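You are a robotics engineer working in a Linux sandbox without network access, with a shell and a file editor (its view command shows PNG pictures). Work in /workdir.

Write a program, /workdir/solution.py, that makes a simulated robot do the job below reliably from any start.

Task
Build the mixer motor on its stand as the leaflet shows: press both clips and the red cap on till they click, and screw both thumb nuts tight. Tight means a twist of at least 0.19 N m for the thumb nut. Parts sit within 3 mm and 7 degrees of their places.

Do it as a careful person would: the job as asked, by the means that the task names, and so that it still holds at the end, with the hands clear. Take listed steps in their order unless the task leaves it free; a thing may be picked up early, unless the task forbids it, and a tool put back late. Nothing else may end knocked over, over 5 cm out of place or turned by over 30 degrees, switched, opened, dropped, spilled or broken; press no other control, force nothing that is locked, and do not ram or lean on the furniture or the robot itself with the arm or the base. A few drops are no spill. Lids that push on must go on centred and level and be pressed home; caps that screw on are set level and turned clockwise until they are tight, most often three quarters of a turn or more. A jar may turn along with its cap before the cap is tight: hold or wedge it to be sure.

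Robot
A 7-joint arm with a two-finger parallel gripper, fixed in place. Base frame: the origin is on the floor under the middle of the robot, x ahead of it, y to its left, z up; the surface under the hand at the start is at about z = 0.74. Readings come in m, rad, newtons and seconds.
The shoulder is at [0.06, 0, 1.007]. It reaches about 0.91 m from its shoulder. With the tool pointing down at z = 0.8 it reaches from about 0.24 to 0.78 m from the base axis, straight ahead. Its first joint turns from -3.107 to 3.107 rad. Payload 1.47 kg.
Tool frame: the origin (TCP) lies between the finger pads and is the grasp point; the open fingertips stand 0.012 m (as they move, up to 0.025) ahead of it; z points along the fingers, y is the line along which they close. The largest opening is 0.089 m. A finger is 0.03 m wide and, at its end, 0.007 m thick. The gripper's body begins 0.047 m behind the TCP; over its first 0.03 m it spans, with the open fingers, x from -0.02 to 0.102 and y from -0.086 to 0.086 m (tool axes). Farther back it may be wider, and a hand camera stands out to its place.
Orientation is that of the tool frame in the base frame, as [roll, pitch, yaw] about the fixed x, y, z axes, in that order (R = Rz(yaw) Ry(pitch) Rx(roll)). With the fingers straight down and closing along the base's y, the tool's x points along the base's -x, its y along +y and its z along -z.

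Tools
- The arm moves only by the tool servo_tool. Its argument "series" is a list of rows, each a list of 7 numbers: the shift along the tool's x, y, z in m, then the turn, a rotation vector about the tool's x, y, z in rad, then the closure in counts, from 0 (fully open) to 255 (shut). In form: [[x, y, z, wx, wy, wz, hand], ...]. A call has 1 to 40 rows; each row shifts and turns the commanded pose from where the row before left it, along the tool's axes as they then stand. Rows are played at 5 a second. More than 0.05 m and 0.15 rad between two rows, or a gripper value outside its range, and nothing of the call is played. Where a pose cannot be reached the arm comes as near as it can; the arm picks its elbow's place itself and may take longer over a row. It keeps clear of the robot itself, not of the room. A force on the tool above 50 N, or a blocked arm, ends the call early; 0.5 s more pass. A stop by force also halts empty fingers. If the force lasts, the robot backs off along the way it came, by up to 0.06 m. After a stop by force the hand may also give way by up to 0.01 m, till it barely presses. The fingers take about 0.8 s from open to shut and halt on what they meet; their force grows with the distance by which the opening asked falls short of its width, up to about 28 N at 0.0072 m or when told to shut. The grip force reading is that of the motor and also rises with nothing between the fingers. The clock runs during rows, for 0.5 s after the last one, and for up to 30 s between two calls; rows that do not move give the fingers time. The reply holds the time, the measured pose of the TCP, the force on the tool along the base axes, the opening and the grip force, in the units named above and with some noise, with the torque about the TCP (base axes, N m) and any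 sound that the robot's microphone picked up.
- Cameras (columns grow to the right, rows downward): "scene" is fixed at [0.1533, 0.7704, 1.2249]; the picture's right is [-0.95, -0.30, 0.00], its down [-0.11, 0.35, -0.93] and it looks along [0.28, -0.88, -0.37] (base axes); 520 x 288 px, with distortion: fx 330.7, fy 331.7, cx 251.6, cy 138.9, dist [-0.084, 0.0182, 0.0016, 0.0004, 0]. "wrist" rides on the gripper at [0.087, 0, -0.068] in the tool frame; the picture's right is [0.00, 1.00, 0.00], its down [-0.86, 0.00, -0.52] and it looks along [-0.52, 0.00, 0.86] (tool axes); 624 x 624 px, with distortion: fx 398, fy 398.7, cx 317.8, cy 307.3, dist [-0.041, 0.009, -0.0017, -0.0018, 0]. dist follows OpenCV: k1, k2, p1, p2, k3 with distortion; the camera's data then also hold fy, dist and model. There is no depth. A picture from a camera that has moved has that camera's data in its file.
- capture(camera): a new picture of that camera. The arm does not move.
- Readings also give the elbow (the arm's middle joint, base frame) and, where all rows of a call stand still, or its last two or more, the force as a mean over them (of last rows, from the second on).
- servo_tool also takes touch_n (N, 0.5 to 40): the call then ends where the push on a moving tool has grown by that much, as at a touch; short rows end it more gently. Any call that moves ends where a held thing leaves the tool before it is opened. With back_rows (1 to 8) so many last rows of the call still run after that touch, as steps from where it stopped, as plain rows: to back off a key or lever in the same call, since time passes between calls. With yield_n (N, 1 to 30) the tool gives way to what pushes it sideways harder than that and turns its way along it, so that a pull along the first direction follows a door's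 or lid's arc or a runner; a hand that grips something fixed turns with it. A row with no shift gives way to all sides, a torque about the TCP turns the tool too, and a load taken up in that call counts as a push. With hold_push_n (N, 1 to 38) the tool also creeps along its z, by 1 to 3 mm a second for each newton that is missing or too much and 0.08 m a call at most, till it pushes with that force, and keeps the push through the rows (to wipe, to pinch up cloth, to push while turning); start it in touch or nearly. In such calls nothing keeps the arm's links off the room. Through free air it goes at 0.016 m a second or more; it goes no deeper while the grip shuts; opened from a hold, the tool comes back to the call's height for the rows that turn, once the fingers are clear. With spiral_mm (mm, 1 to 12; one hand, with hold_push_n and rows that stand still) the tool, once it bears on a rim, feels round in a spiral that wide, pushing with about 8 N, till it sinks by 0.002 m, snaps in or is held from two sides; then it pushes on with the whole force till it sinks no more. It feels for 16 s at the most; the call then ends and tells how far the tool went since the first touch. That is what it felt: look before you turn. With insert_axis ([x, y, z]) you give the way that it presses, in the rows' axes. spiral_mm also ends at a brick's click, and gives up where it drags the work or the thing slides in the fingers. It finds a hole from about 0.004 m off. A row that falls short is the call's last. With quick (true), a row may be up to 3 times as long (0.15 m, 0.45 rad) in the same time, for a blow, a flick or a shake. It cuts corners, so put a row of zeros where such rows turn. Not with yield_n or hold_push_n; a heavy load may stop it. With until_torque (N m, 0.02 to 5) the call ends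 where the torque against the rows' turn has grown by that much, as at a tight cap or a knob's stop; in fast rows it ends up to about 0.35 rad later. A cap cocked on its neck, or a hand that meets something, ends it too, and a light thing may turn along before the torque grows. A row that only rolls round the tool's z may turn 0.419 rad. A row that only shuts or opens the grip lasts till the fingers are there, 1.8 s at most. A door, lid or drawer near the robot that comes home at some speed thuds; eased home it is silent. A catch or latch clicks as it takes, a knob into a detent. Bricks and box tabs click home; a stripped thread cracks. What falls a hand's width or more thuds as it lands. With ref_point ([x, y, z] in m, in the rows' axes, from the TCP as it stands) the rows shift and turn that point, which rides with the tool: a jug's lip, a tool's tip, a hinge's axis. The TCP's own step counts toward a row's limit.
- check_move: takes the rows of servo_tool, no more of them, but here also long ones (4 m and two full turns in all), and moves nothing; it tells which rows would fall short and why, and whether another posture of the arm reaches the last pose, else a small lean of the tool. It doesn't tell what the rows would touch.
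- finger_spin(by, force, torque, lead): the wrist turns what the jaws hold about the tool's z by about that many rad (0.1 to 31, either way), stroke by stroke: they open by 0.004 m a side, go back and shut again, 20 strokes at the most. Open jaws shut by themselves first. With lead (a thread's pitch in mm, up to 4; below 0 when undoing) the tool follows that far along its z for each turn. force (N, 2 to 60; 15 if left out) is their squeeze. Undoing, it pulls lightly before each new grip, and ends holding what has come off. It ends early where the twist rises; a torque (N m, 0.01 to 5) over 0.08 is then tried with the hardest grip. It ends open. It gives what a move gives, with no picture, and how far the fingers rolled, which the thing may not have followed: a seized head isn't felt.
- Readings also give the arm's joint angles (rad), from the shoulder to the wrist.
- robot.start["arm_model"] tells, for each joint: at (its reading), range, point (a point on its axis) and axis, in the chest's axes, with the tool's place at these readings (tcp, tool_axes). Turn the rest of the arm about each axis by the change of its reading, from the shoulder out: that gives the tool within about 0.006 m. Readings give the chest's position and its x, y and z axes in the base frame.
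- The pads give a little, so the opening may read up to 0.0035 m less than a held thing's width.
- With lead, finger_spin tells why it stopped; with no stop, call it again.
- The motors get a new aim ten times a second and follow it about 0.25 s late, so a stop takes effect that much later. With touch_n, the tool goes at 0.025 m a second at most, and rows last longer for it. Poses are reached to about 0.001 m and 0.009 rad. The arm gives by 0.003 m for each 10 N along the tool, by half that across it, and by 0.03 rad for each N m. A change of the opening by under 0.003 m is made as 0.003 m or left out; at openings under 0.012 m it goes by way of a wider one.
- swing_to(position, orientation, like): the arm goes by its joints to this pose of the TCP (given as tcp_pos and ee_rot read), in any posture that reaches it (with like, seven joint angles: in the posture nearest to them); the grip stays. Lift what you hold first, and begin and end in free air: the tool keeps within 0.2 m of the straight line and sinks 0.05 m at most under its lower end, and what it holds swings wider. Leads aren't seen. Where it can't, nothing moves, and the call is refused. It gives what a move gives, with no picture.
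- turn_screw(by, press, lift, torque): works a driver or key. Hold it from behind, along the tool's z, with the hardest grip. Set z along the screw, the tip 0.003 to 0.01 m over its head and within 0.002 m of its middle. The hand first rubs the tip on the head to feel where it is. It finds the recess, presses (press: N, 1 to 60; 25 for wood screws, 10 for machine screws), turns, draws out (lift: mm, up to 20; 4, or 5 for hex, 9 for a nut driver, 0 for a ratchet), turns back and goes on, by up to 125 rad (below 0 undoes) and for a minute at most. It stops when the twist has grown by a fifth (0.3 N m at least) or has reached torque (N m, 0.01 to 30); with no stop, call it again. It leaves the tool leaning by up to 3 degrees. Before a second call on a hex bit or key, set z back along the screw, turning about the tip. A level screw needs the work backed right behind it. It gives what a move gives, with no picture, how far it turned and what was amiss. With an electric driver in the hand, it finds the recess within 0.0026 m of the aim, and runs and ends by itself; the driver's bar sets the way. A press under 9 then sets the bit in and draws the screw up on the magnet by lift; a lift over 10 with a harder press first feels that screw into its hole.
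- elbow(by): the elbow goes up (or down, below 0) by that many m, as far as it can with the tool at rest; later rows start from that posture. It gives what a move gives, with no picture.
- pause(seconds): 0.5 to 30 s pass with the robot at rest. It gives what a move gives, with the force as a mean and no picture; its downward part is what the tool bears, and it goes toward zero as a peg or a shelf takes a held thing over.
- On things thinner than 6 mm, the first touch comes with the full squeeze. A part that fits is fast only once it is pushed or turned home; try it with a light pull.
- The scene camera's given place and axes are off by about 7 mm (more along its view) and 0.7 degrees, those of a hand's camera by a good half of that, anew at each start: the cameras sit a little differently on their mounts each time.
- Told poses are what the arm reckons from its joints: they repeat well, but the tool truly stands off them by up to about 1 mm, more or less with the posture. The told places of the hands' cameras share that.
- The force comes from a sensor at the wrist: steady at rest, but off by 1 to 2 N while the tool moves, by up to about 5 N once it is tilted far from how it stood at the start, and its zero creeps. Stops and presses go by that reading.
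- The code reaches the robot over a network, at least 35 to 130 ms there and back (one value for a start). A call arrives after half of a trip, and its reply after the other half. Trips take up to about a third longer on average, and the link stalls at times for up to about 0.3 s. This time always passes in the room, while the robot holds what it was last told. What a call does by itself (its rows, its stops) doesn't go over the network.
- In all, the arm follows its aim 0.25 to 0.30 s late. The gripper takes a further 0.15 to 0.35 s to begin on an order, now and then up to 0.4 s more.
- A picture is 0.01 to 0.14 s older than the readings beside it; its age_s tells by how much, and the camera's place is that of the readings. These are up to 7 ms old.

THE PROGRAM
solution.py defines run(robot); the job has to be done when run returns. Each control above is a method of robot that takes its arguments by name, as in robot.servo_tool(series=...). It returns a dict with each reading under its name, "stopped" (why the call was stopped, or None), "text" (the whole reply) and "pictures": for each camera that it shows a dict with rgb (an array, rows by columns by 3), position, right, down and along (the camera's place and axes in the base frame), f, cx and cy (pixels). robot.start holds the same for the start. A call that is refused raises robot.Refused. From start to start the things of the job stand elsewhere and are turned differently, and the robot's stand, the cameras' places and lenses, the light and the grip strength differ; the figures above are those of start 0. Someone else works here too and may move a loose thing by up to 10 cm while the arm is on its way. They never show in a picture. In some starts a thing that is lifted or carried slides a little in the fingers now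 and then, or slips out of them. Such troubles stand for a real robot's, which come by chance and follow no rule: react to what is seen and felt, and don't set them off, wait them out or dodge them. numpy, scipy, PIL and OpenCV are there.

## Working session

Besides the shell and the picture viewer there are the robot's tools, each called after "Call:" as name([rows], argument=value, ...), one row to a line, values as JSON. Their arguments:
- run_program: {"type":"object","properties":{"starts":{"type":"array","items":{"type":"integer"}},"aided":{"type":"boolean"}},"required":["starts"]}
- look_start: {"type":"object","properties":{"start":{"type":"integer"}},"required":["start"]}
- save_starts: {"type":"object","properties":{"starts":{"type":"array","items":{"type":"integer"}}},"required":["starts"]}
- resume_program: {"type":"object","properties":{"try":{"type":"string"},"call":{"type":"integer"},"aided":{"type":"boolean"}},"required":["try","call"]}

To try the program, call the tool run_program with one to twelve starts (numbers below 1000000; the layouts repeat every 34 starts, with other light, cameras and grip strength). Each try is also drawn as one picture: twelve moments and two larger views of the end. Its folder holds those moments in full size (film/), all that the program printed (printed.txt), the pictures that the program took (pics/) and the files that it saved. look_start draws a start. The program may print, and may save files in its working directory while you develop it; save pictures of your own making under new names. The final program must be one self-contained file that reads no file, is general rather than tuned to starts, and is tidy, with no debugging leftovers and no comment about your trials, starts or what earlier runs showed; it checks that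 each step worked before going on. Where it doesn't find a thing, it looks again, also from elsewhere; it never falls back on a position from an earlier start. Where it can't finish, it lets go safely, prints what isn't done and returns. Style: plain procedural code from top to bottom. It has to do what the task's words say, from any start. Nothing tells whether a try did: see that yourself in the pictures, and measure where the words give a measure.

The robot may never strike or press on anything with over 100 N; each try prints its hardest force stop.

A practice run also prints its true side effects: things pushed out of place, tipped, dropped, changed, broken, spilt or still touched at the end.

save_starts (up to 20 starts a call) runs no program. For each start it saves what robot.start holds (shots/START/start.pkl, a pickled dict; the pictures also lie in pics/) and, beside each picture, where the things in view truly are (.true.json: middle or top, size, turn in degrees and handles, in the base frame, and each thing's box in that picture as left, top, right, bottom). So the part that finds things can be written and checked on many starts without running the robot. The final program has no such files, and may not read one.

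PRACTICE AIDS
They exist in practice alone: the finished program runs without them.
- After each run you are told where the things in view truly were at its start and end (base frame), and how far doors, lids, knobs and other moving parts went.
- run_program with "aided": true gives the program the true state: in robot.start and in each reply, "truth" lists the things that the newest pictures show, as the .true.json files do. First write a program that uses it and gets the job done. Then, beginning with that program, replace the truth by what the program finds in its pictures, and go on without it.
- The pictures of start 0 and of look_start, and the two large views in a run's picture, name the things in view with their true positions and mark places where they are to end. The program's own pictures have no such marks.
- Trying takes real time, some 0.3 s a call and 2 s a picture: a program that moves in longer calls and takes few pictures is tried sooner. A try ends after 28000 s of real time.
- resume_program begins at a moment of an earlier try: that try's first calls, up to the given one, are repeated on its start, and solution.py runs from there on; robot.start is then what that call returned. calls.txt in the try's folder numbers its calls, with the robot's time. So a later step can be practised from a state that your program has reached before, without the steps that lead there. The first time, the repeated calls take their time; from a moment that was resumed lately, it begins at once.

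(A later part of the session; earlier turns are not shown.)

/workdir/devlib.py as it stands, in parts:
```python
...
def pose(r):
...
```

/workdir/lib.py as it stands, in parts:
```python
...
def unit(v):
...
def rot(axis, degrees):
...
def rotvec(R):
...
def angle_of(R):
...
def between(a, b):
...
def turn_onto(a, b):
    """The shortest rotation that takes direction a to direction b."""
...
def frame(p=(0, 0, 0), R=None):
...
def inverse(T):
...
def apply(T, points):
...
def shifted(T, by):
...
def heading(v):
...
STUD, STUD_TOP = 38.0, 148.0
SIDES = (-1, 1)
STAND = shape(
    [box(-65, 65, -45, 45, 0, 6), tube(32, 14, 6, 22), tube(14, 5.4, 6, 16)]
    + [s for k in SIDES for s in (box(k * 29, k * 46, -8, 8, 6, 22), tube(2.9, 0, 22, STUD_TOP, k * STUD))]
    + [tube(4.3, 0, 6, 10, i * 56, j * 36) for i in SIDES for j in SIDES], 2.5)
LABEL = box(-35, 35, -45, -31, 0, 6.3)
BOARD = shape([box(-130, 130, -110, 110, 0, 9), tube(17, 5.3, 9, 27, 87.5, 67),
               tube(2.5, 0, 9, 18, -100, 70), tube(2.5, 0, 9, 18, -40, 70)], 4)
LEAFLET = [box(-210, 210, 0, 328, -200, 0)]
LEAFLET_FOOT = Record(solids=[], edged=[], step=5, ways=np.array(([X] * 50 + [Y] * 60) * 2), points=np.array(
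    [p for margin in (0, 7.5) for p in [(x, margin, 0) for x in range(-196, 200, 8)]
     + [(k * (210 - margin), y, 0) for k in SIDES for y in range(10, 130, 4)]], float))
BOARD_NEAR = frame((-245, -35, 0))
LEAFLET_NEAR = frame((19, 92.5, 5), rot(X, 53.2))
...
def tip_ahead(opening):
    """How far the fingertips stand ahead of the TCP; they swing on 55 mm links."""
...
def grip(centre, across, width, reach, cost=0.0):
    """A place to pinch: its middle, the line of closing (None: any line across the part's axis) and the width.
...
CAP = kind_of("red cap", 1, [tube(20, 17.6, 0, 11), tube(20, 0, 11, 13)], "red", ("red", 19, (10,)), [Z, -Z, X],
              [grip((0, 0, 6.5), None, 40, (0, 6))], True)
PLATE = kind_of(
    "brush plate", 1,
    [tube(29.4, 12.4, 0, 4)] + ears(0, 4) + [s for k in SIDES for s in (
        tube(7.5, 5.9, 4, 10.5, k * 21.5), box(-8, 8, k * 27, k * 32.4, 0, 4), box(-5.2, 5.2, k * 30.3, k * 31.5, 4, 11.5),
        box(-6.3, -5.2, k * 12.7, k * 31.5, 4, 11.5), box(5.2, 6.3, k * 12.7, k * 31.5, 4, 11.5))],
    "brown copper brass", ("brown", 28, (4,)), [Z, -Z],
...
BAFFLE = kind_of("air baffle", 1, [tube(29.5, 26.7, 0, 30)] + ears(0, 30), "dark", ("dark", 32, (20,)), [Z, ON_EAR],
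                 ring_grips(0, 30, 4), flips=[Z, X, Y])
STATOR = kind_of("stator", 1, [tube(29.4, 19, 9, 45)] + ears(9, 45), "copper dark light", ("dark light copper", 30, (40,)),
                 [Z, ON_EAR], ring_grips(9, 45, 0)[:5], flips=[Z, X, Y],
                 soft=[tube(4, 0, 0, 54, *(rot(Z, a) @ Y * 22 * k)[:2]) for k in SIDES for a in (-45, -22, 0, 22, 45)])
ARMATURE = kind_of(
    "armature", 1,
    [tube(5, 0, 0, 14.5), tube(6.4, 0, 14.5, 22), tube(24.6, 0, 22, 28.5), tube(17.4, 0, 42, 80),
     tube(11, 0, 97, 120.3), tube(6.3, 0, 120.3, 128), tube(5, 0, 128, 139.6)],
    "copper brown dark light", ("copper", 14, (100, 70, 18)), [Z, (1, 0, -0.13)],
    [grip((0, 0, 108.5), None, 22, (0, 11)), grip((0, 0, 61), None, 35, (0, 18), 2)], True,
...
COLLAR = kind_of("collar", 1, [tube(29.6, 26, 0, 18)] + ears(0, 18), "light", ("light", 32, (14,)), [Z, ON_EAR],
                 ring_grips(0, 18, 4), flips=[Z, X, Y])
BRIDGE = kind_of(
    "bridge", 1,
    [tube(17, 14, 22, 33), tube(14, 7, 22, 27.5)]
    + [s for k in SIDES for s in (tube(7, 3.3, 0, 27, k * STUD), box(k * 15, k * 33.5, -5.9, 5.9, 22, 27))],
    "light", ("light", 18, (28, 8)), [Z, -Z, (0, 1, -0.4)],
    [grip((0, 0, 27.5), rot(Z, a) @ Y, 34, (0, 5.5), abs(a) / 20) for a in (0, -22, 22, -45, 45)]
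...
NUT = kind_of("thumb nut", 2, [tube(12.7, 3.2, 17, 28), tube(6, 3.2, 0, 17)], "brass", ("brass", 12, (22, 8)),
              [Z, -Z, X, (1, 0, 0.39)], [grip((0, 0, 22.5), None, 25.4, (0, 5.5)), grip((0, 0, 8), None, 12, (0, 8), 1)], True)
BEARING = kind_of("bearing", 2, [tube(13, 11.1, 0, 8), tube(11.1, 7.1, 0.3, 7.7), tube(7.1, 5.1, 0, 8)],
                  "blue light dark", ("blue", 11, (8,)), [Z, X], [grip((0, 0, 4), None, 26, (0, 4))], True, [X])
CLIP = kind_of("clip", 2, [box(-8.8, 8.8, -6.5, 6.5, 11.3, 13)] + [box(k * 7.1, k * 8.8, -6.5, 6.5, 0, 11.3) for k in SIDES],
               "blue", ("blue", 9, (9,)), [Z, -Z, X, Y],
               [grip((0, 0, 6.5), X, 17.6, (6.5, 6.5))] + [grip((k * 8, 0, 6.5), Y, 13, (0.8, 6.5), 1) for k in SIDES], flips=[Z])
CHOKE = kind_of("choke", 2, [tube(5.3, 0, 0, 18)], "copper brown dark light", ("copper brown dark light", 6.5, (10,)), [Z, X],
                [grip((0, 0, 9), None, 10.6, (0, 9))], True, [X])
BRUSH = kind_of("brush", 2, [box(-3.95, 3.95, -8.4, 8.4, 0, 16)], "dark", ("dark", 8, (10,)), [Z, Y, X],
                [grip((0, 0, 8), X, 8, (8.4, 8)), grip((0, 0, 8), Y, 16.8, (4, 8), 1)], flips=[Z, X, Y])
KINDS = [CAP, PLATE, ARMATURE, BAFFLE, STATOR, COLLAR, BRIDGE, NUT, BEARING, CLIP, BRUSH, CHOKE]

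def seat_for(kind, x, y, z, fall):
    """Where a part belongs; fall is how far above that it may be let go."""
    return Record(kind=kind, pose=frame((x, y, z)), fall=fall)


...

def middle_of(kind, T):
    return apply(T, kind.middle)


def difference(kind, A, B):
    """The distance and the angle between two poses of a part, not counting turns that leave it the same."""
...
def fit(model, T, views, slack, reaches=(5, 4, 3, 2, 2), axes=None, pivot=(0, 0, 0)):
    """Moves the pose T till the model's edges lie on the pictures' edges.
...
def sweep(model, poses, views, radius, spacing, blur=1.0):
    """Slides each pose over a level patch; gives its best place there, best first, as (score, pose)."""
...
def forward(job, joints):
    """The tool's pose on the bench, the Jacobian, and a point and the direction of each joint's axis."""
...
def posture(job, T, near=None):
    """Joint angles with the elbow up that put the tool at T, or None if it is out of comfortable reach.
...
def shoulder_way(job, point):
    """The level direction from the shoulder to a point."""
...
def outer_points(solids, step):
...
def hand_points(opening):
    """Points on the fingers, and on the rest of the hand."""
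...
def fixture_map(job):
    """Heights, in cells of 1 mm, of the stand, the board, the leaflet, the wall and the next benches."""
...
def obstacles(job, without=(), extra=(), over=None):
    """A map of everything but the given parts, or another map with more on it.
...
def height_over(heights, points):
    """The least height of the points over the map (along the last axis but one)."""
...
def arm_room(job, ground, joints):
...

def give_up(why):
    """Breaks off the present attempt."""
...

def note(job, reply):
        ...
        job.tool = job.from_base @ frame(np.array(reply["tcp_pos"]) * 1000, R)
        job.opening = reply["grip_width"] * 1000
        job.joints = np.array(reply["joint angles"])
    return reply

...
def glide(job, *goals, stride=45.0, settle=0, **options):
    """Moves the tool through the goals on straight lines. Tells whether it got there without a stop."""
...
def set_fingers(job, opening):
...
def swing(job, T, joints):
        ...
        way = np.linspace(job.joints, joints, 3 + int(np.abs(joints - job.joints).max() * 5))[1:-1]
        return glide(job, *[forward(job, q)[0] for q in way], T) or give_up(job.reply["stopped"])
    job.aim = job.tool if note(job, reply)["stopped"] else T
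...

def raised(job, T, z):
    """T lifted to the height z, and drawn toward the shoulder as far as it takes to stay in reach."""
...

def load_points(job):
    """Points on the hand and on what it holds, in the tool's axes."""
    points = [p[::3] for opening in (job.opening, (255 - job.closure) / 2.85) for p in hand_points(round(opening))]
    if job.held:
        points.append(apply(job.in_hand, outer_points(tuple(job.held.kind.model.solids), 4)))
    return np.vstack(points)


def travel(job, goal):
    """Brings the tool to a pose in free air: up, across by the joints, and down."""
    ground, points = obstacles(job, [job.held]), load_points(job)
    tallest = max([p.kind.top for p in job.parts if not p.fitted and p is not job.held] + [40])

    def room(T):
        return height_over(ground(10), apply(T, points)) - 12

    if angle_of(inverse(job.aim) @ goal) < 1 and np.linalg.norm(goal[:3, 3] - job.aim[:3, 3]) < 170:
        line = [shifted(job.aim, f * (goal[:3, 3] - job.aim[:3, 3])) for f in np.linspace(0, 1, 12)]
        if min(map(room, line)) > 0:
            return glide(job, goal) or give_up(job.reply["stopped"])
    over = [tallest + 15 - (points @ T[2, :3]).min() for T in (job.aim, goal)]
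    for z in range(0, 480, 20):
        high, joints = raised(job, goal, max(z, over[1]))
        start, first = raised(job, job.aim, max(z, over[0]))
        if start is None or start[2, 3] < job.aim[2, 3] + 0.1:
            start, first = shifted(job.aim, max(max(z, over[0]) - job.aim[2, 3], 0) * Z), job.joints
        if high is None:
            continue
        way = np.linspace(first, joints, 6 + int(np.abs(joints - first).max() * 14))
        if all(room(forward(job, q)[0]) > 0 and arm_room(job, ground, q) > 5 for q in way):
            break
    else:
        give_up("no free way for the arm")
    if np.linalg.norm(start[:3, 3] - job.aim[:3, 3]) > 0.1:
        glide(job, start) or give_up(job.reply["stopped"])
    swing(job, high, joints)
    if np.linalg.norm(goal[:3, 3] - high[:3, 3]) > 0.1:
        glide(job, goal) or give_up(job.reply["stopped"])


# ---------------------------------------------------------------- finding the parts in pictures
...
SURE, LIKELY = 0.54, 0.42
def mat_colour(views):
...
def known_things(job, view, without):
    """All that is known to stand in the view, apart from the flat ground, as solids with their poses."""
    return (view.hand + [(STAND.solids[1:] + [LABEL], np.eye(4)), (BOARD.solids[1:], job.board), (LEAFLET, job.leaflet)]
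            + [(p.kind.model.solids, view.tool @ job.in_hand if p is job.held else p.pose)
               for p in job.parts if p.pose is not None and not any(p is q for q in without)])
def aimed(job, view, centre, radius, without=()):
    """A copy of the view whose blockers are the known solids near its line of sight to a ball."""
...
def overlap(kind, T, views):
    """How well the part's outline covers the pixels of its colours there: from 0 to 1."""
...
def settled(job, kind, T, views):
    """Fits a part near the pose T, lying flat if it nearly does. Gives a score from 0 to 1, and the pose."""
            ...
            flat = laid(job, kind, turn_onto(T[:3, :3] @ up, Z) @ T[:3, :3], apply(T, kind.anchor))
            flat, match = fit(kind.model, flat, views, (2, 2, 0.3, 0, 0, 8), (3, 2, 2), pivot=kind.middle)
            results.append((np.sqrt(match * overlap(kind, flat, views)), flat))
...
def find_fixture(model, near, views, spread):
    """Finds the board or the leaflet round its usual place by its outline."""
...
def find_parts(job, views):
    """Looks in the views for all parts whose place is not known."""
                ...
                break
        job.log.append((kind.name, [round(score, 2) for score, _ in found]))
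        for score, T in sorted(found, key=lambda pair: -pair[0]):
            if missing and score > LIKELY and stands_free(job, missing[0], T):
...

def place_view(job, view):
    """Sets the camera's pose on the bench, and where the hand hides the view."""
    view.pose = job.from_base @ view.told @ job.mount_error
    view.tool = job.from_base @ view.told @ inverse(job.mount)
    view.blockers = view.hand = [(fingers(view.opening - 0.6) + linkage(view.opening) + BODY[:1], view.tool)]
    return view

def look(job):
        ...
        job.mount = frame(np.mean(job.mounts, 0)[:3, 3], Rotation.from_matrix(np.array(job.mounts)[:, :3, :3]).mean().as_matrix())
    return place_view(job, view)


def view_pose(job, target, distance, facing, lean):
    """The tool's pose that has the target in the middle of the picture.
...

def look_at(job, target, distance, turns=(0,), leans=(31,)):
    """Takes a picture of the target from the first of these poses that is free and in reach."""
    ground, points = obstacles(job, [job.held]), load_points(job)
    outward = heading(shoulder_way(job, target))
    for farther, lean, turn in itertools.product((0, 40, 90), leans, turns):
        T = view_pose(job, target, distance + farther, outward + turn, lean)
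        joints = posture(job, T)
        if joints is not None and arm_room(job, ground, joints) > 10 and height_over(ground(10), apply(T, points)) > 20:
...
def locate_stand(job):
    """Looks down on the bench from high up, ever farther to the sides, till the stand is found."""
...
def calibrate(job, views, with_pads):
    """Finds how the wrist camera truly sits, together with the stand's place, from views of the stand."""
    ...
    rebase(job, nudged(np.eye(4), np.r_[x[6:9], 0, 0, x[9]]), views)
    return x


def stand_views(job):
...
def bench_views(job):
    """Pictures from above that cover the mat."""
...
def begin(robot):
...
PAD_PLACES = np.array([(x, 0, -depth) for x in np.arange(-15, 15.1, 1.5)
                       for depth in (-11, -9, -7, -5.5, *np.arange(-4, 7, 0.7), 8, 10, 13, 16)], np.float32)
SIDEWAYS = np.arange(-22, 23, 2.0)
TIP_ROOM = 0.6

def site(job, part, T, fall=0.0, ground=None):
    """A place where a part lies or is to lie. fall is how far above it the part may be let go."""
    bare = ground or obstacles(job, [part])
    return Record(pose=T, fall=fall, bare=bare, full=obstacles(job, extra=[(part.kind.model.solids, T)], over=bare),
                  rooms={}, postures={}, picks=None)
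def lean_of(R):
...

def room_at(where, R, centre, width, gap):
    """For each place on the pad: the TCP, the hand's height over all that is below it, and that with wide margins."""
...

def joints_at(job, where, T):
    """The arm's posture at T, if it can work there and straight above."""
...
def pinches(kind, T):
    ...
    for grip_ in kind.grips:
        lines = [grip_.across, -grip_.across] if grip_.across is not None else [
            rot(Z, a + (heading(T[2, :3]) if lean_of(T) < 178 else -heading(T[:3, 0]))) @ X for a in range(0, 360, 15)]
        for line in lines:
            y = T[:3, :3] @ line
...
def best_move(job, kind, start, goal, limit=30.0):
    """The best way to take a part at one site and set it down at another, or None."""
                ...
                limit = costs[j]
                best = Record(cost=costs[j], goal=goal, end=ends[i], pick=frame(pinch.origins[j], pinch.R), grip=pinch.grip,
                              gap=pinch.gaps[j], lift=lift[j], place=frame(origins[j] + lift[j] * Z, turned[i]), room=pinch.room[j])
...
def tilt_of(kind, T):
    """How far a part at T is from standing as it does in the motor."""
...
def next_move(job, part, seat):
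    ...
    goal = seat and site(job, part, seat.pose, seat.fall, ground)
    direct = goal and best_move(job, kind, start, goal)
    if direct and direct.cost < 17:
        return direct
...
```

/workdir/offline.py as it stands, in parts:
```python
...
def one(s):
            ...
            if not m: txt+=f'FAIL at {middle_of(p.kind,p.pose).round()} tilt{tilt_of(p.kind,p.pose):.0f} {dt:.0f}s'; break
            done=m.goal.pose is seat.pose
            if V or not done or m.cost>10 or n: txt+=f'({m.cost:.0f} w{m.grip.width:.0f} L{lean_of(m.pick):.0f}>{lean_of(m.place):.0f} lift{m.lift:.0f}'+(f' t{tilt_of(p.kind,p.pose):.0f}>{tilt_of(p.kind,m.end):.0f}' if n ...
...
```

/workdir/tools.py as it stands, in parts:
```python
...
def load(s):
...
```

```bash
cd /workdir && export OMP_NUM_THREADS=1 && python - <<'EOF'
p='/workdir/src/60_plan.py'; s=open(p).read()
a=s.index('def room_at'); b=s.index('def joints_at')
s=s[:a]+'''def hand_room(where, T, width, gap, offsets):
    """For the tool at T plus each offset: its height over all that is below it, and the same with wide margins."""
    level = unit(np.cross(T[:3, 1], Z))
    shifts = (SIDEWAYS[:, None, None] * level).astype(np.float32)

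    def near(points):
        P = apply(T, points).astype(np.float32)
        return P[height_over(where.full(35), P[:, None]) < 30]

    def least(P, ground):
        heights = height_over(ground, P + shifts) if len(P) else np.full(len(shifts), 30.0)
        return np.interp(offsets @ level, SIDEWAYS, heights) + offsets[..., 2]

    shut, opened, rest = map(near, (hand_points(round(width))[0], *hand_points(round(width + 2 * gap))))
    room = np.min([least(shut, where.bare(1)) - TIP_ROOM, least(opened, where.full(1)) - TIP_ROOM,
                   least(rest, where.full(3)) - 3], 0)
    return room, np.minimum(least(opened[::2], where.bare(3)), least(rest[::2], where.bare(8)) - 8)


def room_at(where, R, centre, width, gap):
    """The TCP and the hand's room for each place on the pad that a grip's middle may take."""
    key = (R * 200).round().astype(int).tobytes(), centre.round().astype(int).tobytes(), width, gap
    if key not in where.rooms:
        T, offsets = frame(centre - tip_ahead(width) * R[:, 2], R), -PAD_PLACES @ R.T
        where.rooms[key] = T[:3, 3] + offsets, *hand_room(where, T, width, gap, offsets)
    return where.rooms[key]


'''+s[b:]
s=s.replace('''        lines = [grip_.across, -grip_.across] if grip_.across is not None else [
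            rot(Z, a + (heading(T[2, :3]) if lean_of(T) < 178 else -heading(T[:3, 0]))) @ X for a in range(0, 360, 15)]
''','''        lines = [grip_.across, -grip_.across] if grip_.across is not None else [rot(Z, a) @ X for a in range(0, 360, 15)]
''')
s=s.replace('''def site(job''','''def squared(kind, T):
    """The same pose, with a round part spun so that its y axis is level."""
    tilt = between(Z, T[:3, 2])
    if not kind.round:
        return T
    if 2 < tilt < 178:
        return frame(T[:3, 3], rot(Z, heading(T[:3, 2])) @ rot(Y, tilt))
    R = rot(Y, 180 * (tilt > 90))
    return frame(T[:3, 3], turn_onto(R[:, 2], T[:3, 2]) @ R)


def site(job''')
s=s.replace('''    return Record(pose=T, fall=fall, bare=bare, full''','''    return Record(pose=squared(part.kind, T), fall=fall, seat=None, bare=bare, full''')
s=s.replace('''best = Record(cost=costs[j], goal=goal, end''','''best = Record(cost=costs[j], start=start, goal=goal, end''')
s=s.replace('''    direct = goal and best_move(job, kind, start, goal)
''','''    if goal:
        goal.seat = seat
    direct = goal and best_move(job, kind, start, goal)
''')
open(p,'w').write(s)

p='/workdir/src/20_models.py'; s=open(p).read()
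a=s.index('def seat_for'); b=s.index('def middle_of')
s=s[:a]+'''def seat_for(kind, x, y, z, fall, host=None):
    """Where a part belongs, how far above that it may be let go, and the kind of part that takes it (None: the stand)."""
    return Record(kind=kind, pose=frame((x, y, z)), fall=fall, host=host)


SEATS = ([seat_for(BEARING, 0, 0, 16, 24), seat_for(ARMATURE, 0, 0, 9.5, 1, BEARING), seat_for(BAFFLE, 0, 0, 22, 48),
          seat_for(STATOR, 0, 0, 43, 16), seat_for(COLLAR, 0, 0, 88, 4), seat_for(PLATE, 0, 0, 106, 3)]
         + [seat_for(CHOKE, k * 21.5, 0, 110, 2, PLATE) for k in SIDES]
         + [seat_for(BRUSH, 0, k * 21, 110, 2, PLATE) for k in SIDES]
         + [seat_for(CLIP, 0, k * 22, 115, 2, PLATE) for k in SIDES]
         + [seat_for(BRIDGE, 0, 0, 110, 3), seat_for(BEARING, 0, 0, 137.5, 4, BRIDGE), seat_for(CAP, 0, 0, 137, 2, BRIDGE)]
         + [seat_for(NUT, k * STUD, 0, 137, 1) for k in SIDES])


'''+s[b:]
open(p,'w').write(s)

p='/workdir/src/45_find.py'; s=open(p).read()
s=s.replace('''    return (view.hand + [(STAND.solids[1:] + [LABEL], np.eye(4)), (BOARD.solids[1:], job.board), (LEAFLET, job.leaflet)]
''','''    stand = [LABEL] + ([] if any(q is STAND for q in without) else STAND.solids[1:])
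    return (view.hand + [(stand, np.eye(4)), (BOARD.solids[1:], job.board), (LEAFLET, job.leaflet)]
''')
s=s.replace('''        job.log.append((kind.name, [round(score, 2) for score, _ in found]))
''','''        say(job, "find", kind.name, [round(score, 2) for score, _ in found])  #dev
''')
s=s.replace("(2, 2, 0.3, 0, 0, 8)","(2, 2, 0.5, 0, 0, 8)")
open(p,'w').write(s)

p='/workdir/src/40_arm.py'; s=open(p).read()
a=s.index('def raised'); 
s=s[:a]+'''def load_points(job):
    """Points on the hand and on what it holds, in the tool's axes."""
    points = [p[::3] for opening in (job.opening, (255 - job.closure) / 2.85) for p in hand_points(round(opening))]
    if job.held:
        points.append(apply(job.in_hand, outer_points(tuple(job.held.kind.model.solids), 4)))
    return np.vstack(points)


def line_room(heights, points, start, end):
    """The least height of the points over the map as the tool shifts from one pose to another."""
    return height_over(heights, apply(start, points) + np.linspace(0, end[:3, 3] - start[:3, 3], 14)[:, None]).min()


def raised(job, T, joints, z, ground, points):
    """T lifted to the height z, and drawn toward the shoulder as far as it takes to stay in reach."""
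    inward = -shoulder_way(job, T[:3, 3])
    for pull in (0, 10, 20, 35, 55, 80, 120, -20, -50):
        high = shifted(T, max(z - T[2, 3], 0) * Z + pull * inward)
        there = posture(job, high, joints)
        if there is not None and (not pull or line_room(ground(3), points, T, high) > 2):
            return high, there
    return None, None


def move_to(job, *goals, **options):
    """Glides through free air."""
    if not glide(job, *goals, **options):
        give_up(job.reply["stopped"])


def travel(job, goal):
    """Brings the tool to a pose in free air: up, across by the joints, and down."""
    ground, points = obstacles(job, [job.held]), load_points(job)
    tallest = max([p.kind.top for p in job.parts if not p.fitted and p is not job.held] + [40])
    if angle_of(inverse(job.aim) @ goal) < 3 and np.linalg.norm(goal[:3, 3] - job.aim[:3, 3]) < 170:
        start, high = (shifted(T, (max(job.aim[2, 3], goal[2, 3]) - T[2, 3]) * Z) for T in (job.aim, goal))
        if line_room(ground(10), points, job.aim, goal) > 10:
            return move_to(job, goal)
        if line_room(ground(6), points, start, high) > 6 and all(posture(job, T, job.joints) is not None for T in (start, high)):
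            return move_to(job, start, high, goal)
    last = posture(job, goal)
    if last is None:
        give_up("a pose is out of reach")
    over = [tallest + 15 - (points @ T[2, :3]).min() for T in (job.aim, goal)]
    for z, least in itertools.chain(itertools.product(range(0, 500, 20), [over]), itertools.product(range(0, 500, 20), [(0, 0)])):
        high, joints = raised(job, goal, last, max(z, least[1]), ground, points)
        start, first = raised(job, job.aim, job.joints, max(z, least[0]), ground, points)
        if start is None and job.aim[2, 3] > z:
            start, first = job.aim, job.joints
        if high is None or start is None:
            continue
        way = np.linspace(first, joints, 6 + int(np.abs(joints - first).max() * 14))
        if all(height_over(ground(10), apply(forward(job, q)[0], points)) > 12 and arm_room(job, ground, q) > 5 for q in way):
            break
    else:
        give_up("no free way for the arm")
    if np.linalg.norm(start[:3, 3] - job.aim[:3, 3]) > 0.1:
        move_to(job, start)
    swing(job, high, joints)
    if np.linalg.norm(goal[:3, 3] - high[:3, 3]) > 0.1:
        move_to(job, goal)
'''
s=s.replace('''        return glide(job, *[forward(job, q)[0] for q in way], T) or give_up(job.reply["stopped"])''','''        return move_to(job, *[forward(job, q)[0] for q in way], T)''')
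s=s.replace('''def give_up(why):''','''def say(job, *words):  #dev
    print(f"[{getattr(job.robot, 'n', 0)} {job.time:.0f}s]", *[np.round(w, 2) if isinstance(w, (float, np.ndarray)) else w for w in words], flush=True)  #dev


def give_up(why):''')
s=s.replace('''        job.opening = reply["grip_width"] * 1000
''','''        job.opening = reply["grip_width"] * 1000
        job.time = reply["time_s"]  #dev
''')
open(p,'w').write(s)

p='/workdir/src/50_look.py'; s=open(p).read()
s=s.replace('''    return x
''','')
s=s.replace('''    ground, points = obstacles(job, [job.held]), load_points(job)
    outward = heading(shoulder_way(job, target))
    for farther, lean, turn in itertools.product((0, 40, 90), leans, turns):
        T = view_pose(job, target, distance + farther, outward + turn, lean)
        joints = posture(job, T)
        if joints is not None and arm_room(job, ground, joints) > 10 and height_over(ground(10), apply(T, points)) > 20:
            travel(job, T)
            return [look(job)]
    return []
''','''    outward = heading(shoulder_way(job, target))
    return look_from(job, (view_pose(job, target, distance + farther, outward + turn, lean)
                           for farther, lean, turn in itertools.product((0, 40, 90), leans, turns)))
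''')
s=s.replace('''def look_at(job, target, distance, turns=(0,), leans=(31,)):
    """Takes a picture of the target from the first of these poses that is free and in reach."""
''','''def look_from(job, poses):
    """Takes a picture from the first of these poses that is free and in reach. Gives it in a list, or none."""
    ground, points = obstacles(job, [job.held]), load_points(job)
    for T in poses:
        joints = posture(job, T)
        if joints is not None and arm_room(job, ground, joints) > 10 and height_over(ground(10), apply(T, points)) > 20:
            travel(job, T)
            return [look(job)]
    return []


def look_at(job, target, distance, turns=(0,), leans=(31,)):
''')
s=s.replace('''    return place_view(job, view)


def view_pose''','''    place_view(job, view)
    job.robot.keep(view)  #dev
    return view


def view_pose''')
s+='''

def survey(job):
    """Finds the stand, the board, the leaflet and the parts."""
    views = [locate_stand(job)] + stand_views(job)
    bench = bench_views(job)
    for with_pads in (False, True):
        calibrate(job, views + bench, with_pads)
    job.mat = mat_colour(bench)
    job.board = find_fixture(BOARD, BOARD_NEAR, views + bench, 25)
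    job.leaflet = find_fixture(LEAFLET_FOOT, LEAFLET_NEAR, views + bench, 75)
    job.floor = fixture_map(job)
    job.parts = [Record(kind=kind, pose=None, fitted=False, score=0.0) for kind in KINDS for _ in range(kind.count)]
    find_parts(job, views + bench)
'''
open(p,'w').write(s)
EOF
cat > src/70_handle.py <<'EOF'
# ---------------------------------------------------------------- taking a part and setting it down

def focused(job, views, kind, T, without):
    return [aimed(job, view, middle_of(kind, T), 1.3 * kind.radius + 8, without) for view in views]


def refit(job, part, views):
    """The score and the pose of a loose part near the pose in which it was last seen."""
    kind, T = part.kind, part.pose
    shown = focused(job, views, kind, T, [part])
    centre = frame(kind.middle)
    poses = [T] + [T @ centre @ frame(R=rot(X, 90)) @ inverse(centre)] * (kind is BRUSH)
    return max((settled(job, kind, near, shown) for _, near in sweep(kind.model, poses, shown, 4, 0.5, 1.5)), key=lambda pair: pair[0])


def carried(kind, old, new):
    """The least motion that takes a part from the one pose to the other."""
    if kind.round:
        new = min((new @ S for S in kind.same), key=lambda T: between(old[:3, 2], T[:3, 2]))
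        return frame(new[:3, 3], turn_onto(old[:3, 2], new[:3, 2]) @ old[:3, :3]) @ inverse(old)
    return min((new @ S @ inverse(old) for S in kind.same), key=angle_of)


def side_views(job, hover):
    """A picture from beside and behind a pose, with the hand turned the same way."""
    return look_from(job, (hover @ frame(offset) for offset in
                           [(-45, 30, -45), (-45, -30, -45), (0, 45, -50), (0, -45, -50), (0, 45, -90), (0, -45, -90)]))


def approach(job, part, move):
    """Brings the open hand over a part and looks closely. Gives the pose for the grip, or None if the part lies otherwise."""
    kind, start = part.kind, move.start.pose
    set_fingers(job, move.grip.width + 2 * move.gap)
    tips = apply(move.pick, hand_points(round(move.grip.width))[0])[:, 2].min()
    hover = shifted(move.pick, np.clip(apply(start, kind.skin)[:, 2].max() + 14 - tips, 25, 70) * Z)
    views = side_views(job, hover)
    for last in (False, True):
        if last:
            travel(job, carried(kind, start, part.pose) @ hover)
            views.append(look(job))
        if views:
            part.score, T = refit(job, part, views)
            say(job, "refit", kind.name, part.score, np.array(difference(kind, start, T)), middle_of(kind, T), tilt_of(kind, T))  #dev
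            if part.score < LIKELY:
                part.pose = None
                give_up(f"the {kind.name} is no longer where it was")
            part.pose = T
            distance, angle = difference(kind, start, T)
            if distance > 3 or angle > 7:
                return None
    return carried(kind, start, part.pose) @ move.pick


def lower(job, goal, force=3.0):
    """Sinks to a pose, but stops at a touch. Gives how far above the pose the tool ends."""
    glide(job, goal, touch_n=force)
    return job.tool[2, 3] - goal[2, 3]


def take(job, part, move, pick):
    """Grips a part and lifts it."""
    kind, width, above = part.kind, move.grip.width, job.aim
    move_to(job, shifted(pick, (above[2, 3] - pick[2, 3]) * Z))
    short = lower(job, pick)
    say(job, "down", short, job.reply["stopped"], move.room)  #dev
    if short > 2.5:
        move_to(job, above)
        part.pose = None
        give_up(f"something is in the way of the fingers at the {kind.name}")
    set_fingers(job, 0)
    say(job, "grip", job.opening, width, job.reply["grasp_force"], np.array(job.reply["contact_force"]))  #dev
    if not width - 4.5 < job.opening < width + 2:
        set_fingers(job, width + 2 * move.gap)
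        move_to(job, above)
        part.pose = None
        give_up(f"the {kind.name} was not gripped as planned")
    job.held, job.width = part, job.opening
    job.in_hand = shifted(inverse(move.pick) @ move.start.pose, (inverse(job.tool) @ pick)[:3, 3] * (1, 0, 1))
    move_to(job, shifted(job.aim, 40 * Z), stride=14)


def check_hold(job, view):
    """Finds how the part sits in the fingers now."""
    part, kind = job.held, job.held.kind
    T = view.tool @ job.in_hand
    shown = focused(job, [view], kind, T, [part])
    pivot = apply(inverse(job.in_hand), (0, 0, 18))
    T, match = fit(kind.model, T, shown, (1.5, 0.3, 1, 0.5, 3, 0.7), (5, 4, 3, 2, 2, 2), view.tool[:3, :3], pivot)
    change = inverse(view.tool) @ T @ inverse(job.in_hand)
    say(job, "hold", match, overlap(kind, T, shown), apply(inverse(view.tool), middle_of(kind, T)) - middle_of(kind, job.in_hand), np.degrees(rotvec(change[:3, :3])), job.opening)  #dev
    job.in_hand = inverse(view.tool) @ T


def host_error(job, seat, views):
    """How the thing that takes a part stands off the pose it was thought to have."""
    host = next((p for p in job.parts if p.fitted and p.kind is seat.host), None)
    if host:
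        model, T, shown = host.kind.model, host.pose, focused(job, views, host.kind, host.pose, [host])
    else:
        model, T, shown = STAND, np.eye(4), [aimed(job, view, 70 * Z, 110, [STAND]) for view in views]
    found, match = fit(model, T, shown, (1, 1, 0.7, 0, 0, 1 if seat.host is PLATE else 0), (4, 3, 2, 2))
    say(job, "host", match, found[:3, 3] - T[:3, 3], np.degrees(rotvec((found @ inverse(T))[:3, :3]))[2])  #dev
    return found @ inverse(T) if match > 0.25 else np.eye(4)


def tool_for(job, end):
    """The pose of the tool, turned as little as may be, that has the held part at the given pose."""
    return carried(job.held.kind, job.aim @ job.in_hand, end) @ job.aim


def put(job, part, move):
    """Carries the held part to the goal of a move, sets it down there and lets go."""
    kind, goal = part.kind, move.goal
    entry = max(-height_over(goal.bare(5), apply(move.end, kind.skin)), move.lift) + 10
    hover = shifted(move.place, (entry - move.lift) * Z)
    views = side_views(job, hover) if goal.seat else []
    travel(job, hover)
    views.append(look(job))
    check_hold(job, views[-1])
    error = host_error(job, goal.seat, views) if goal.seat else np.eye(4)
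    place = tool_for(job, move.end)
    lift = max(-hand_room(goal, place, move.grip.width, 3, np.zeros(3))[0], 0)
    place = error @ shifted(place, lift * Z)
    move_to(job, shifted(place, (entry - lift) * Z))
    short = lower(job, shifted(place, -1.5 * (lift < 0.5) * Z)) - 1.5 * (lift < 0.5)
    say(job, "set", "lift", lift, "short", short, job.reply["stopped"], np.array(job.reply["contact_force"]), (job.tool @ job.in_hand)[:3, 3])  #dev
    set_fingers(job, move.grip.width + 6)
    job.held, part.pose = None, move.end
    move_to(job, shifted(job.aim, (entry - lift + 25) * Z), stride=20)
    return error


def inspect(job, part, seat):
    views = [look(job)] + side_views(job, job.aim)
    kind = part.kind
    error = host_error(job, seat, views)
    shown = focused(job, views, kind, part.pose, [part])
    fits = [fit(kind.model, shifted(error @ part.pose, up * Z), shown, (1, 1, 3, 4, 4, 2), (4, 3, 3, 2, 2, 2)) for up in (-3, 0, 3, 7)]
    T, match = max(fits, key=lambda pair: pair[1])
    T = inverse(error) @ T
    say(job, "inspect", kind.name, match, overlap(kind, error @ T, shown), T[:3, 3] - part.pose[:3, 3], np.array(difference(kind, T, part.pose)))  #dev


def fit_part(job, seat):
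    kind = seat.kind
    for _ in range(6):
        part = min((p for p in job.parts if p.kind is kind and not p.fitted), key=lambda p: np.linalg.norm(p.pose[:2, 3]))
        move = next_move(job, part, seat) or give_up(f"no way was found to take the {kind.name}")
        say(job, "plan", kind.name, move.cost, "w", move.grip.width, "lean", lean_of(move.pick), lean_of(move.place), "lift", move.lift, "seat" if move.goal.seat else move.end[:3, 3])  #dev
        pick = approach(job, part, move)
        if pick is not None:
            take(job, part, move, pick)
            put(job, part, move)
            if move.goal.seat:
                inspect(job, part, seat)
                part.fitted = True
                return
EOF
cat > dev.py <<'EOF'
"""development wrapper: logs calls, keeps pictures"""
import pickle, time, numpy as np, cv2, os, copy
SKIP=('stopped','text','time_s','tcp_pos','ee_rot','contact_force','moment','grip_width','grasp_force','joint angles','elbow',"joints allow a turn about the tool's z of",'chest position','chest axes','truth','pictures')
class Wrap:
    def __init__(s,robot,verbose=False,n=0):
        s.r=robot; s.Refused=robot.Refused; s.start=robot.start; s.n=n; s.t0=time.time(); s.verbose=verbose; s.job=None; s.truth=robot.start.get('truth')
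        s.log=open('log.txt','w'); os.makedirs('v',exist_ok=True)
    def keep(s,view):
        j=s.job; d=slim(view)
        if j is not None: d['job']=state(j)
        pickle.dump(d,open(f'v/{s.n}.pkl','wb'))
    def __getattr__(s,name):
        f=getattr(s.r,name)
        def call(**k):
            s.n+=1
            try: r=f(**k)
            except s.Refused as e:
                print(f'[{s.n}] REFUSED {name} {e}',flush=True); raise
            if r.get('truth'): s.truth=r['truth']
            x={a:b for a,b in r.items() if a not in SKIP}
            o={a:b for a,b in k.items() if a not in('series','like','position','orientation')}
            t=f"[{s.n}] {name} {len(k.get('series',[])) or ''} {o or ''} t={r.get('time_s')} rt={time.time()-s.t0:.0f} p={r.get('tcp_pos')} F={r.get('contact_force')} M={r.get('moment')} w={r.get('grip_width')} g={r.get('grasp_force')} q={r.get('joint angles')} {x or ''}" if name!='capture' else f'[{s.n}] capture'
            print(t,file=s.log,flush=True)
            if s.verbose: print('   ',t,flush=True)
            elif x and name!='capture':
                y={a:b for a,b in x.items() if 'force on the tool changed' not in str(a)+str(b) and a!='mean force'}
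                if y: print(f'   [{s.n}] {name}',str(y)[:300],flush=True)
            return r
        return call
def slim(v):
    d={k:x for k,x in vars(v).items() if k not in('tone','rgb','colours','fields')}; d['png']=cv2.imencode('.png',v.rgb)[1]; return d
def fat(d):
    from types import SimpleNamespace
    d=dict(d); rgb=cv2.imdecode(d.pop('png'),1)
    return SimpleNamespace(rgb=rgb,colours=None,fields={},tone=cv2.GaussianBlur(np.sqrt(rgb.astype(np.float32)+12)*20,(0,0),0.7),**d)
def state(job):
    d={k:v for k,v in vars(job).items() if k not in('robot','floor','reply','parts','held')}
    d['parts']=[{**{k:v for k,v in vars(p).items() if k!='seat'},'kind':p.kind.name} for p in job.parts]
    d['held']=next((i for i,p in enumerate(job.parts) if p is job.held),None)
    return d
def restore(d,robot=None,floor=True):
    import lib
    job=lib.Record(**d); K={k.name:k for k in lib.KINDS}
    job.parts=[lib.Record(**{**p,'kind':K[p['kind']]}) for p in d['parts']]
    job.held=None if d['held'] is None else job.parts[d['held']]
    job.robot=robot
    if floor: job.floor=lib.fixture_map(job)
    return job
def checkpoint(job,name):
    pickle.dump((job.robot.n,state(job)),open(f'cp_{name}.pkl','wb')); print(f'== checkpoint {name} at call {job.robot.n}',flush=True)
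def start(robot,verbose=False):
    import lib, glob
    if robot.start['time_s']>0.5:
        n,d=pickle.load(open('/workdir/'+open('/workdir/resume.txt').read().strip(),'rb'))
        job=restore(d,Wrap(robot,verbose,n)); lib.note(job,robot.start)
    else: job=lib.begin(Wrap(robot,verbose))
    job.robot.job=job
    return job
EOF
cat > solution.py <<'EOF'
import sys; sys.path.insert(0,'/workdir')
from lib import *
import dev, traceback
np.set_printoptions(suppress=True,linewidth=200)
def run(robot):
    job=dev.start(robot)
    try:
        if not job.parts: survey(job)
        for i,seat in enumerate(SEATS[:6]):
            if i<sum(p.fitted for p in job.parts): continue
            dev.checkpoint(job,i)
            fit_part(job,seat)
        dev.checkpoint(job,i+1)
    except Exception: traceback.print_exc(file=sys.stdout)
    print(' '*3000+'.')
EOF
./mk.sh; python -c "import lib"; sed -i 's/done=m.goal.pose is seat.pose/done=m.goal.seat is not None/' offline.py; timeout 300 python offline.py -v 2 4
```

```text
2:  bearing(18 w26 L50>50 lift6 14s) armature(1 w22 L0>0 lift0) baffle(6 w59 L0>0 lift44) stator(4 w59 L0>0 lift5) collar(1 w59 L0>0 lift0) plate(2 w63 L0>0 lift0) choke(5 w11 L25>25 lift0) choke(2 w11 L0>0 lift0) brush(3 w8 L0>0 lift0) brush(4 w17 L20>20 lift0 t0>0)(3 w8 L0>0 lift0) clip(2 w18 L0>0 lift0) clip(5 w18 L10>10 lift0) bridge(1 w34 L0>0 lift0) bearing(6 w26 L0>0 lift4) nut(1 w25 L0>0 lift0) nut(1 w25 L0>0 lift0) [20s]
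4:  bearing(11 w26 L25>25 lift15) armature(1 w22 L0>0 lift0) baffle(6 w59 L0>0 lift44) stator(4 w59 L0>0 lift5) collar(2 w59 L10>10 lift0) plate(2 w63 L0>0 lift0) choke(2 w11 L0>0 lift0) brush(4 w8 L10>10 lift0) clip(2 w18 L0>0 lift0) clip(3 w18 L0>0 lift0) bridge(8 w34 L30>30 lift0) bearing(6 w26 L0>0 lift4) cap(1 w40 L0>0 lift0) nut(1 w25 L0>0 lift0) nut(1 w25 L10>10 lift0) [8s]
```

Call:
run_program(starts=[4,2])

```text
start 4: the program ran to its end; ended at 219 s after 155 calls; force stops 0; side effects: none; picture: runs/011_start4/film.png
truly, at the start (base frame, m): motor bearing middle [0.525, 0.2, 0.75], turned -38.0 degrees; motor bearing middle [0.459, 0.158, 0.744], turned 134.0 degrees; mixer armature middle [0.149, 0.395, 0.81], turned 168.0 degrees; air baffle middle [0.392, 0.205, 0.755], turned 86.0 degrees; wound stator middle [0.55, 0.117, 0.767], turned -118.0 degrees; insulating collar middle [0.632, -0.004, 0.749], turned 163.0 degrees; brush plate middle [0.747, 0.058, 0.746], turned 151.0 degrees; motor brush middle [0.591, 0.196, 0.748], turned -54.0 degrees; copper choke middle [0.235, 0.291, 0.749], turned -119.0 degrees; bearing bridge middle [0.847, 0.181, 0.757], turned -151.0 degrees; brush clip middle [0.311, 0.325, 0.755], turned 118.0 degrees; thumb nut middle [0.432, 0.354, 0.763], turned -97.0 degrees; brush clip middle [0.496, 0.361, 0.746], turned -137.0 degrees; thumb nut middle [0.446, 0.607, 0.754], turned 116.0 degrees; bearing cap middle [0.33, 0.456, 0.756], turned 28.0 degrees; motor parts board middle [0.318, 0.417, 0.753], turned -45.0 degrees
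truly, at the end (base frame, m): motor bearing middle [0.459, 0.158, 0.744], turned 134.0 degrees; mixer armature middle [0.516, 0.268, 0.817], turned 141.0 degrees; air baffle middle [0.516, 0.268, 0.777], turned 135.0 degrees; wound stator middle [0.516, 0.268, 0.81], turned -45.0 degrees; insulating collar middle [0.516, 0.269, 0.837], turned 135.0 degrees; brush plate middle [0.517, 0.269, 0.852], turned 135.0 degrees; motor brush middle [0.591, 0.196, 0.748], turned -54.0 degrees; bearing bridge middle [0.847, 0.181, 0.757], turned -151.0 degrees; brush clip middle [0.311, 0.325, 0.755], turned 118.0 degrees; thumb nut middle [0.432, 0.354, 0.763], turned -97.0 degrees; brush clip middle [0.496, 0.361, 0.746], turned -137.0 degrees; thumb nut middle [0.446, 0.607, 0.754], turned 116.0 degrees; bearing cap middle [0.33, 0.456, 0.756], turned 28.0 degrees; motor leaflet middle [0.664, 0.388, 0.873], turned -45.0 degrees; motor parts board middle [0.318, 0.417, 0.753], turned -45.0 degrees
                                                                                                                                                                                                                                                                                                                                                                                                                                                                                                                                                                                                                                                                                                                                                                                                                                                                                                                                                                                                                                                                                                                                                                                                                                                                                                                                                                                                                                               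                                                                                                                                                                                                                                                                                                                                                                                                                                                                                                                                                                                                                                                                                                                                                                                                                                                                                                                                                                                                                                                                                                                                                   .

start 2: the program ran to its end; ended at 212 s after 151 calls; force stops 0; side effects: none; picture: runs/011_start2/film.png
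truly, at the start (base frame, m): motor bearing middle [0.235, 0.42, 0.744], turned -57.0 degrees; motor bearing middle [0.101, 0.489, 0.753], turned 77.0 degrees; mixer armature middle [-0.071, 0.611, 0.81], turned -58.0 degrees; air baffle middle [0.29, 0.312, 0.755], turned -51.0 degrees; wound stator middle [0.42, 0.252, 0.767], turned -130.0 degrees; insulating collar middle [0.375, 0.386, 0.749], turned 84.0 degrees; brush plate middle [0.659, 0.372, 0.746], turned -84.0 degrees; motor brush middle [0.189, 0.38, 0.748], turned 88.0 degrees; copper choke middle [0.135, 0.813, 0.749], turned -107.0 degrees; motor brush middle [0.024, 0.779, 0.748], turned -97.0 degrees; copper choke middle [0.192, 0.468, 0.749], turned -122.0 degrees; bearing bridge middle [0.559, 0.277, 0.757], turned 171.0 degrees; brush clip middle [0.136, 0.518, 0.755], turned -137.0 degrees; thumb nut middle [-0.001, 0.672, 0.763], turned 72.0 degrees; brush clip middle [0.409, 0.467, 0.746], turned -176.0 degrees; thumb nut middle [-0.009, 0.565, 0.754], turned -39.0 degrees
truly, at the end (base frame, m): motor bearing middle [0.101, 0.489, 0.753], turned 77.0 degrees; mixer armature middle [0.304, 0.481, 0.817], turned -32.0 degrees; air baffle middle [0.304, 0.481, 0.777], turned -45.0 degrees; wound stator middle [0.304, 0.481, 0.81], turned -45.0 degrees; insulating collar middle [0.304, 0.481, 0.837], turned 135.0 degrees; brush plate middle [0.305, 0.481, 0.852], turned -45.0 degrees; motor brush middle [0.189, 0.38, 0.748], turned 88.0 degrees; copper choke middle [0.135, 0.813, 0.749], turned -107.0 degrees; motor brush middle [0.024, 0.779, 0.748], turned -97.0 degrees; copper choke middle [0.192, 0.468, 0.749], turned -122.0 degrees; bearing bridge middle [0.559, 0.277, 0.757],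 turned 171.0 degrees; brush clip middle [0.136, 0.518, 0.755], turned -137.0 degrees; thumb nut middle [-0.001, 0.672, 0.763], turned 72.0 degrees; brush clip middle [0.409, 0.467, 0.746], turned -176.0 degrees; thumb nut middle [-0.009, 0.565, 0.754], turned -39.0 degrees; bearing cap middle [0.287, 0.54, 0.753], turned 98.0 degrees
                                                                                                                                                                                                                                                                                                                                                                                                                                                                                                                                                                                                                                                                                                                                                                                                                                                                                                                                                                                                                                                                                                                                                                                                                                                                                                                                                                                                                                                                                                                                                                                                                                                                                                                                                                                                                                                                                                                                                                                                                                                                                                                                               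                                                                                                                                                                                                                                                                                                                                                                                                                                                   .
```

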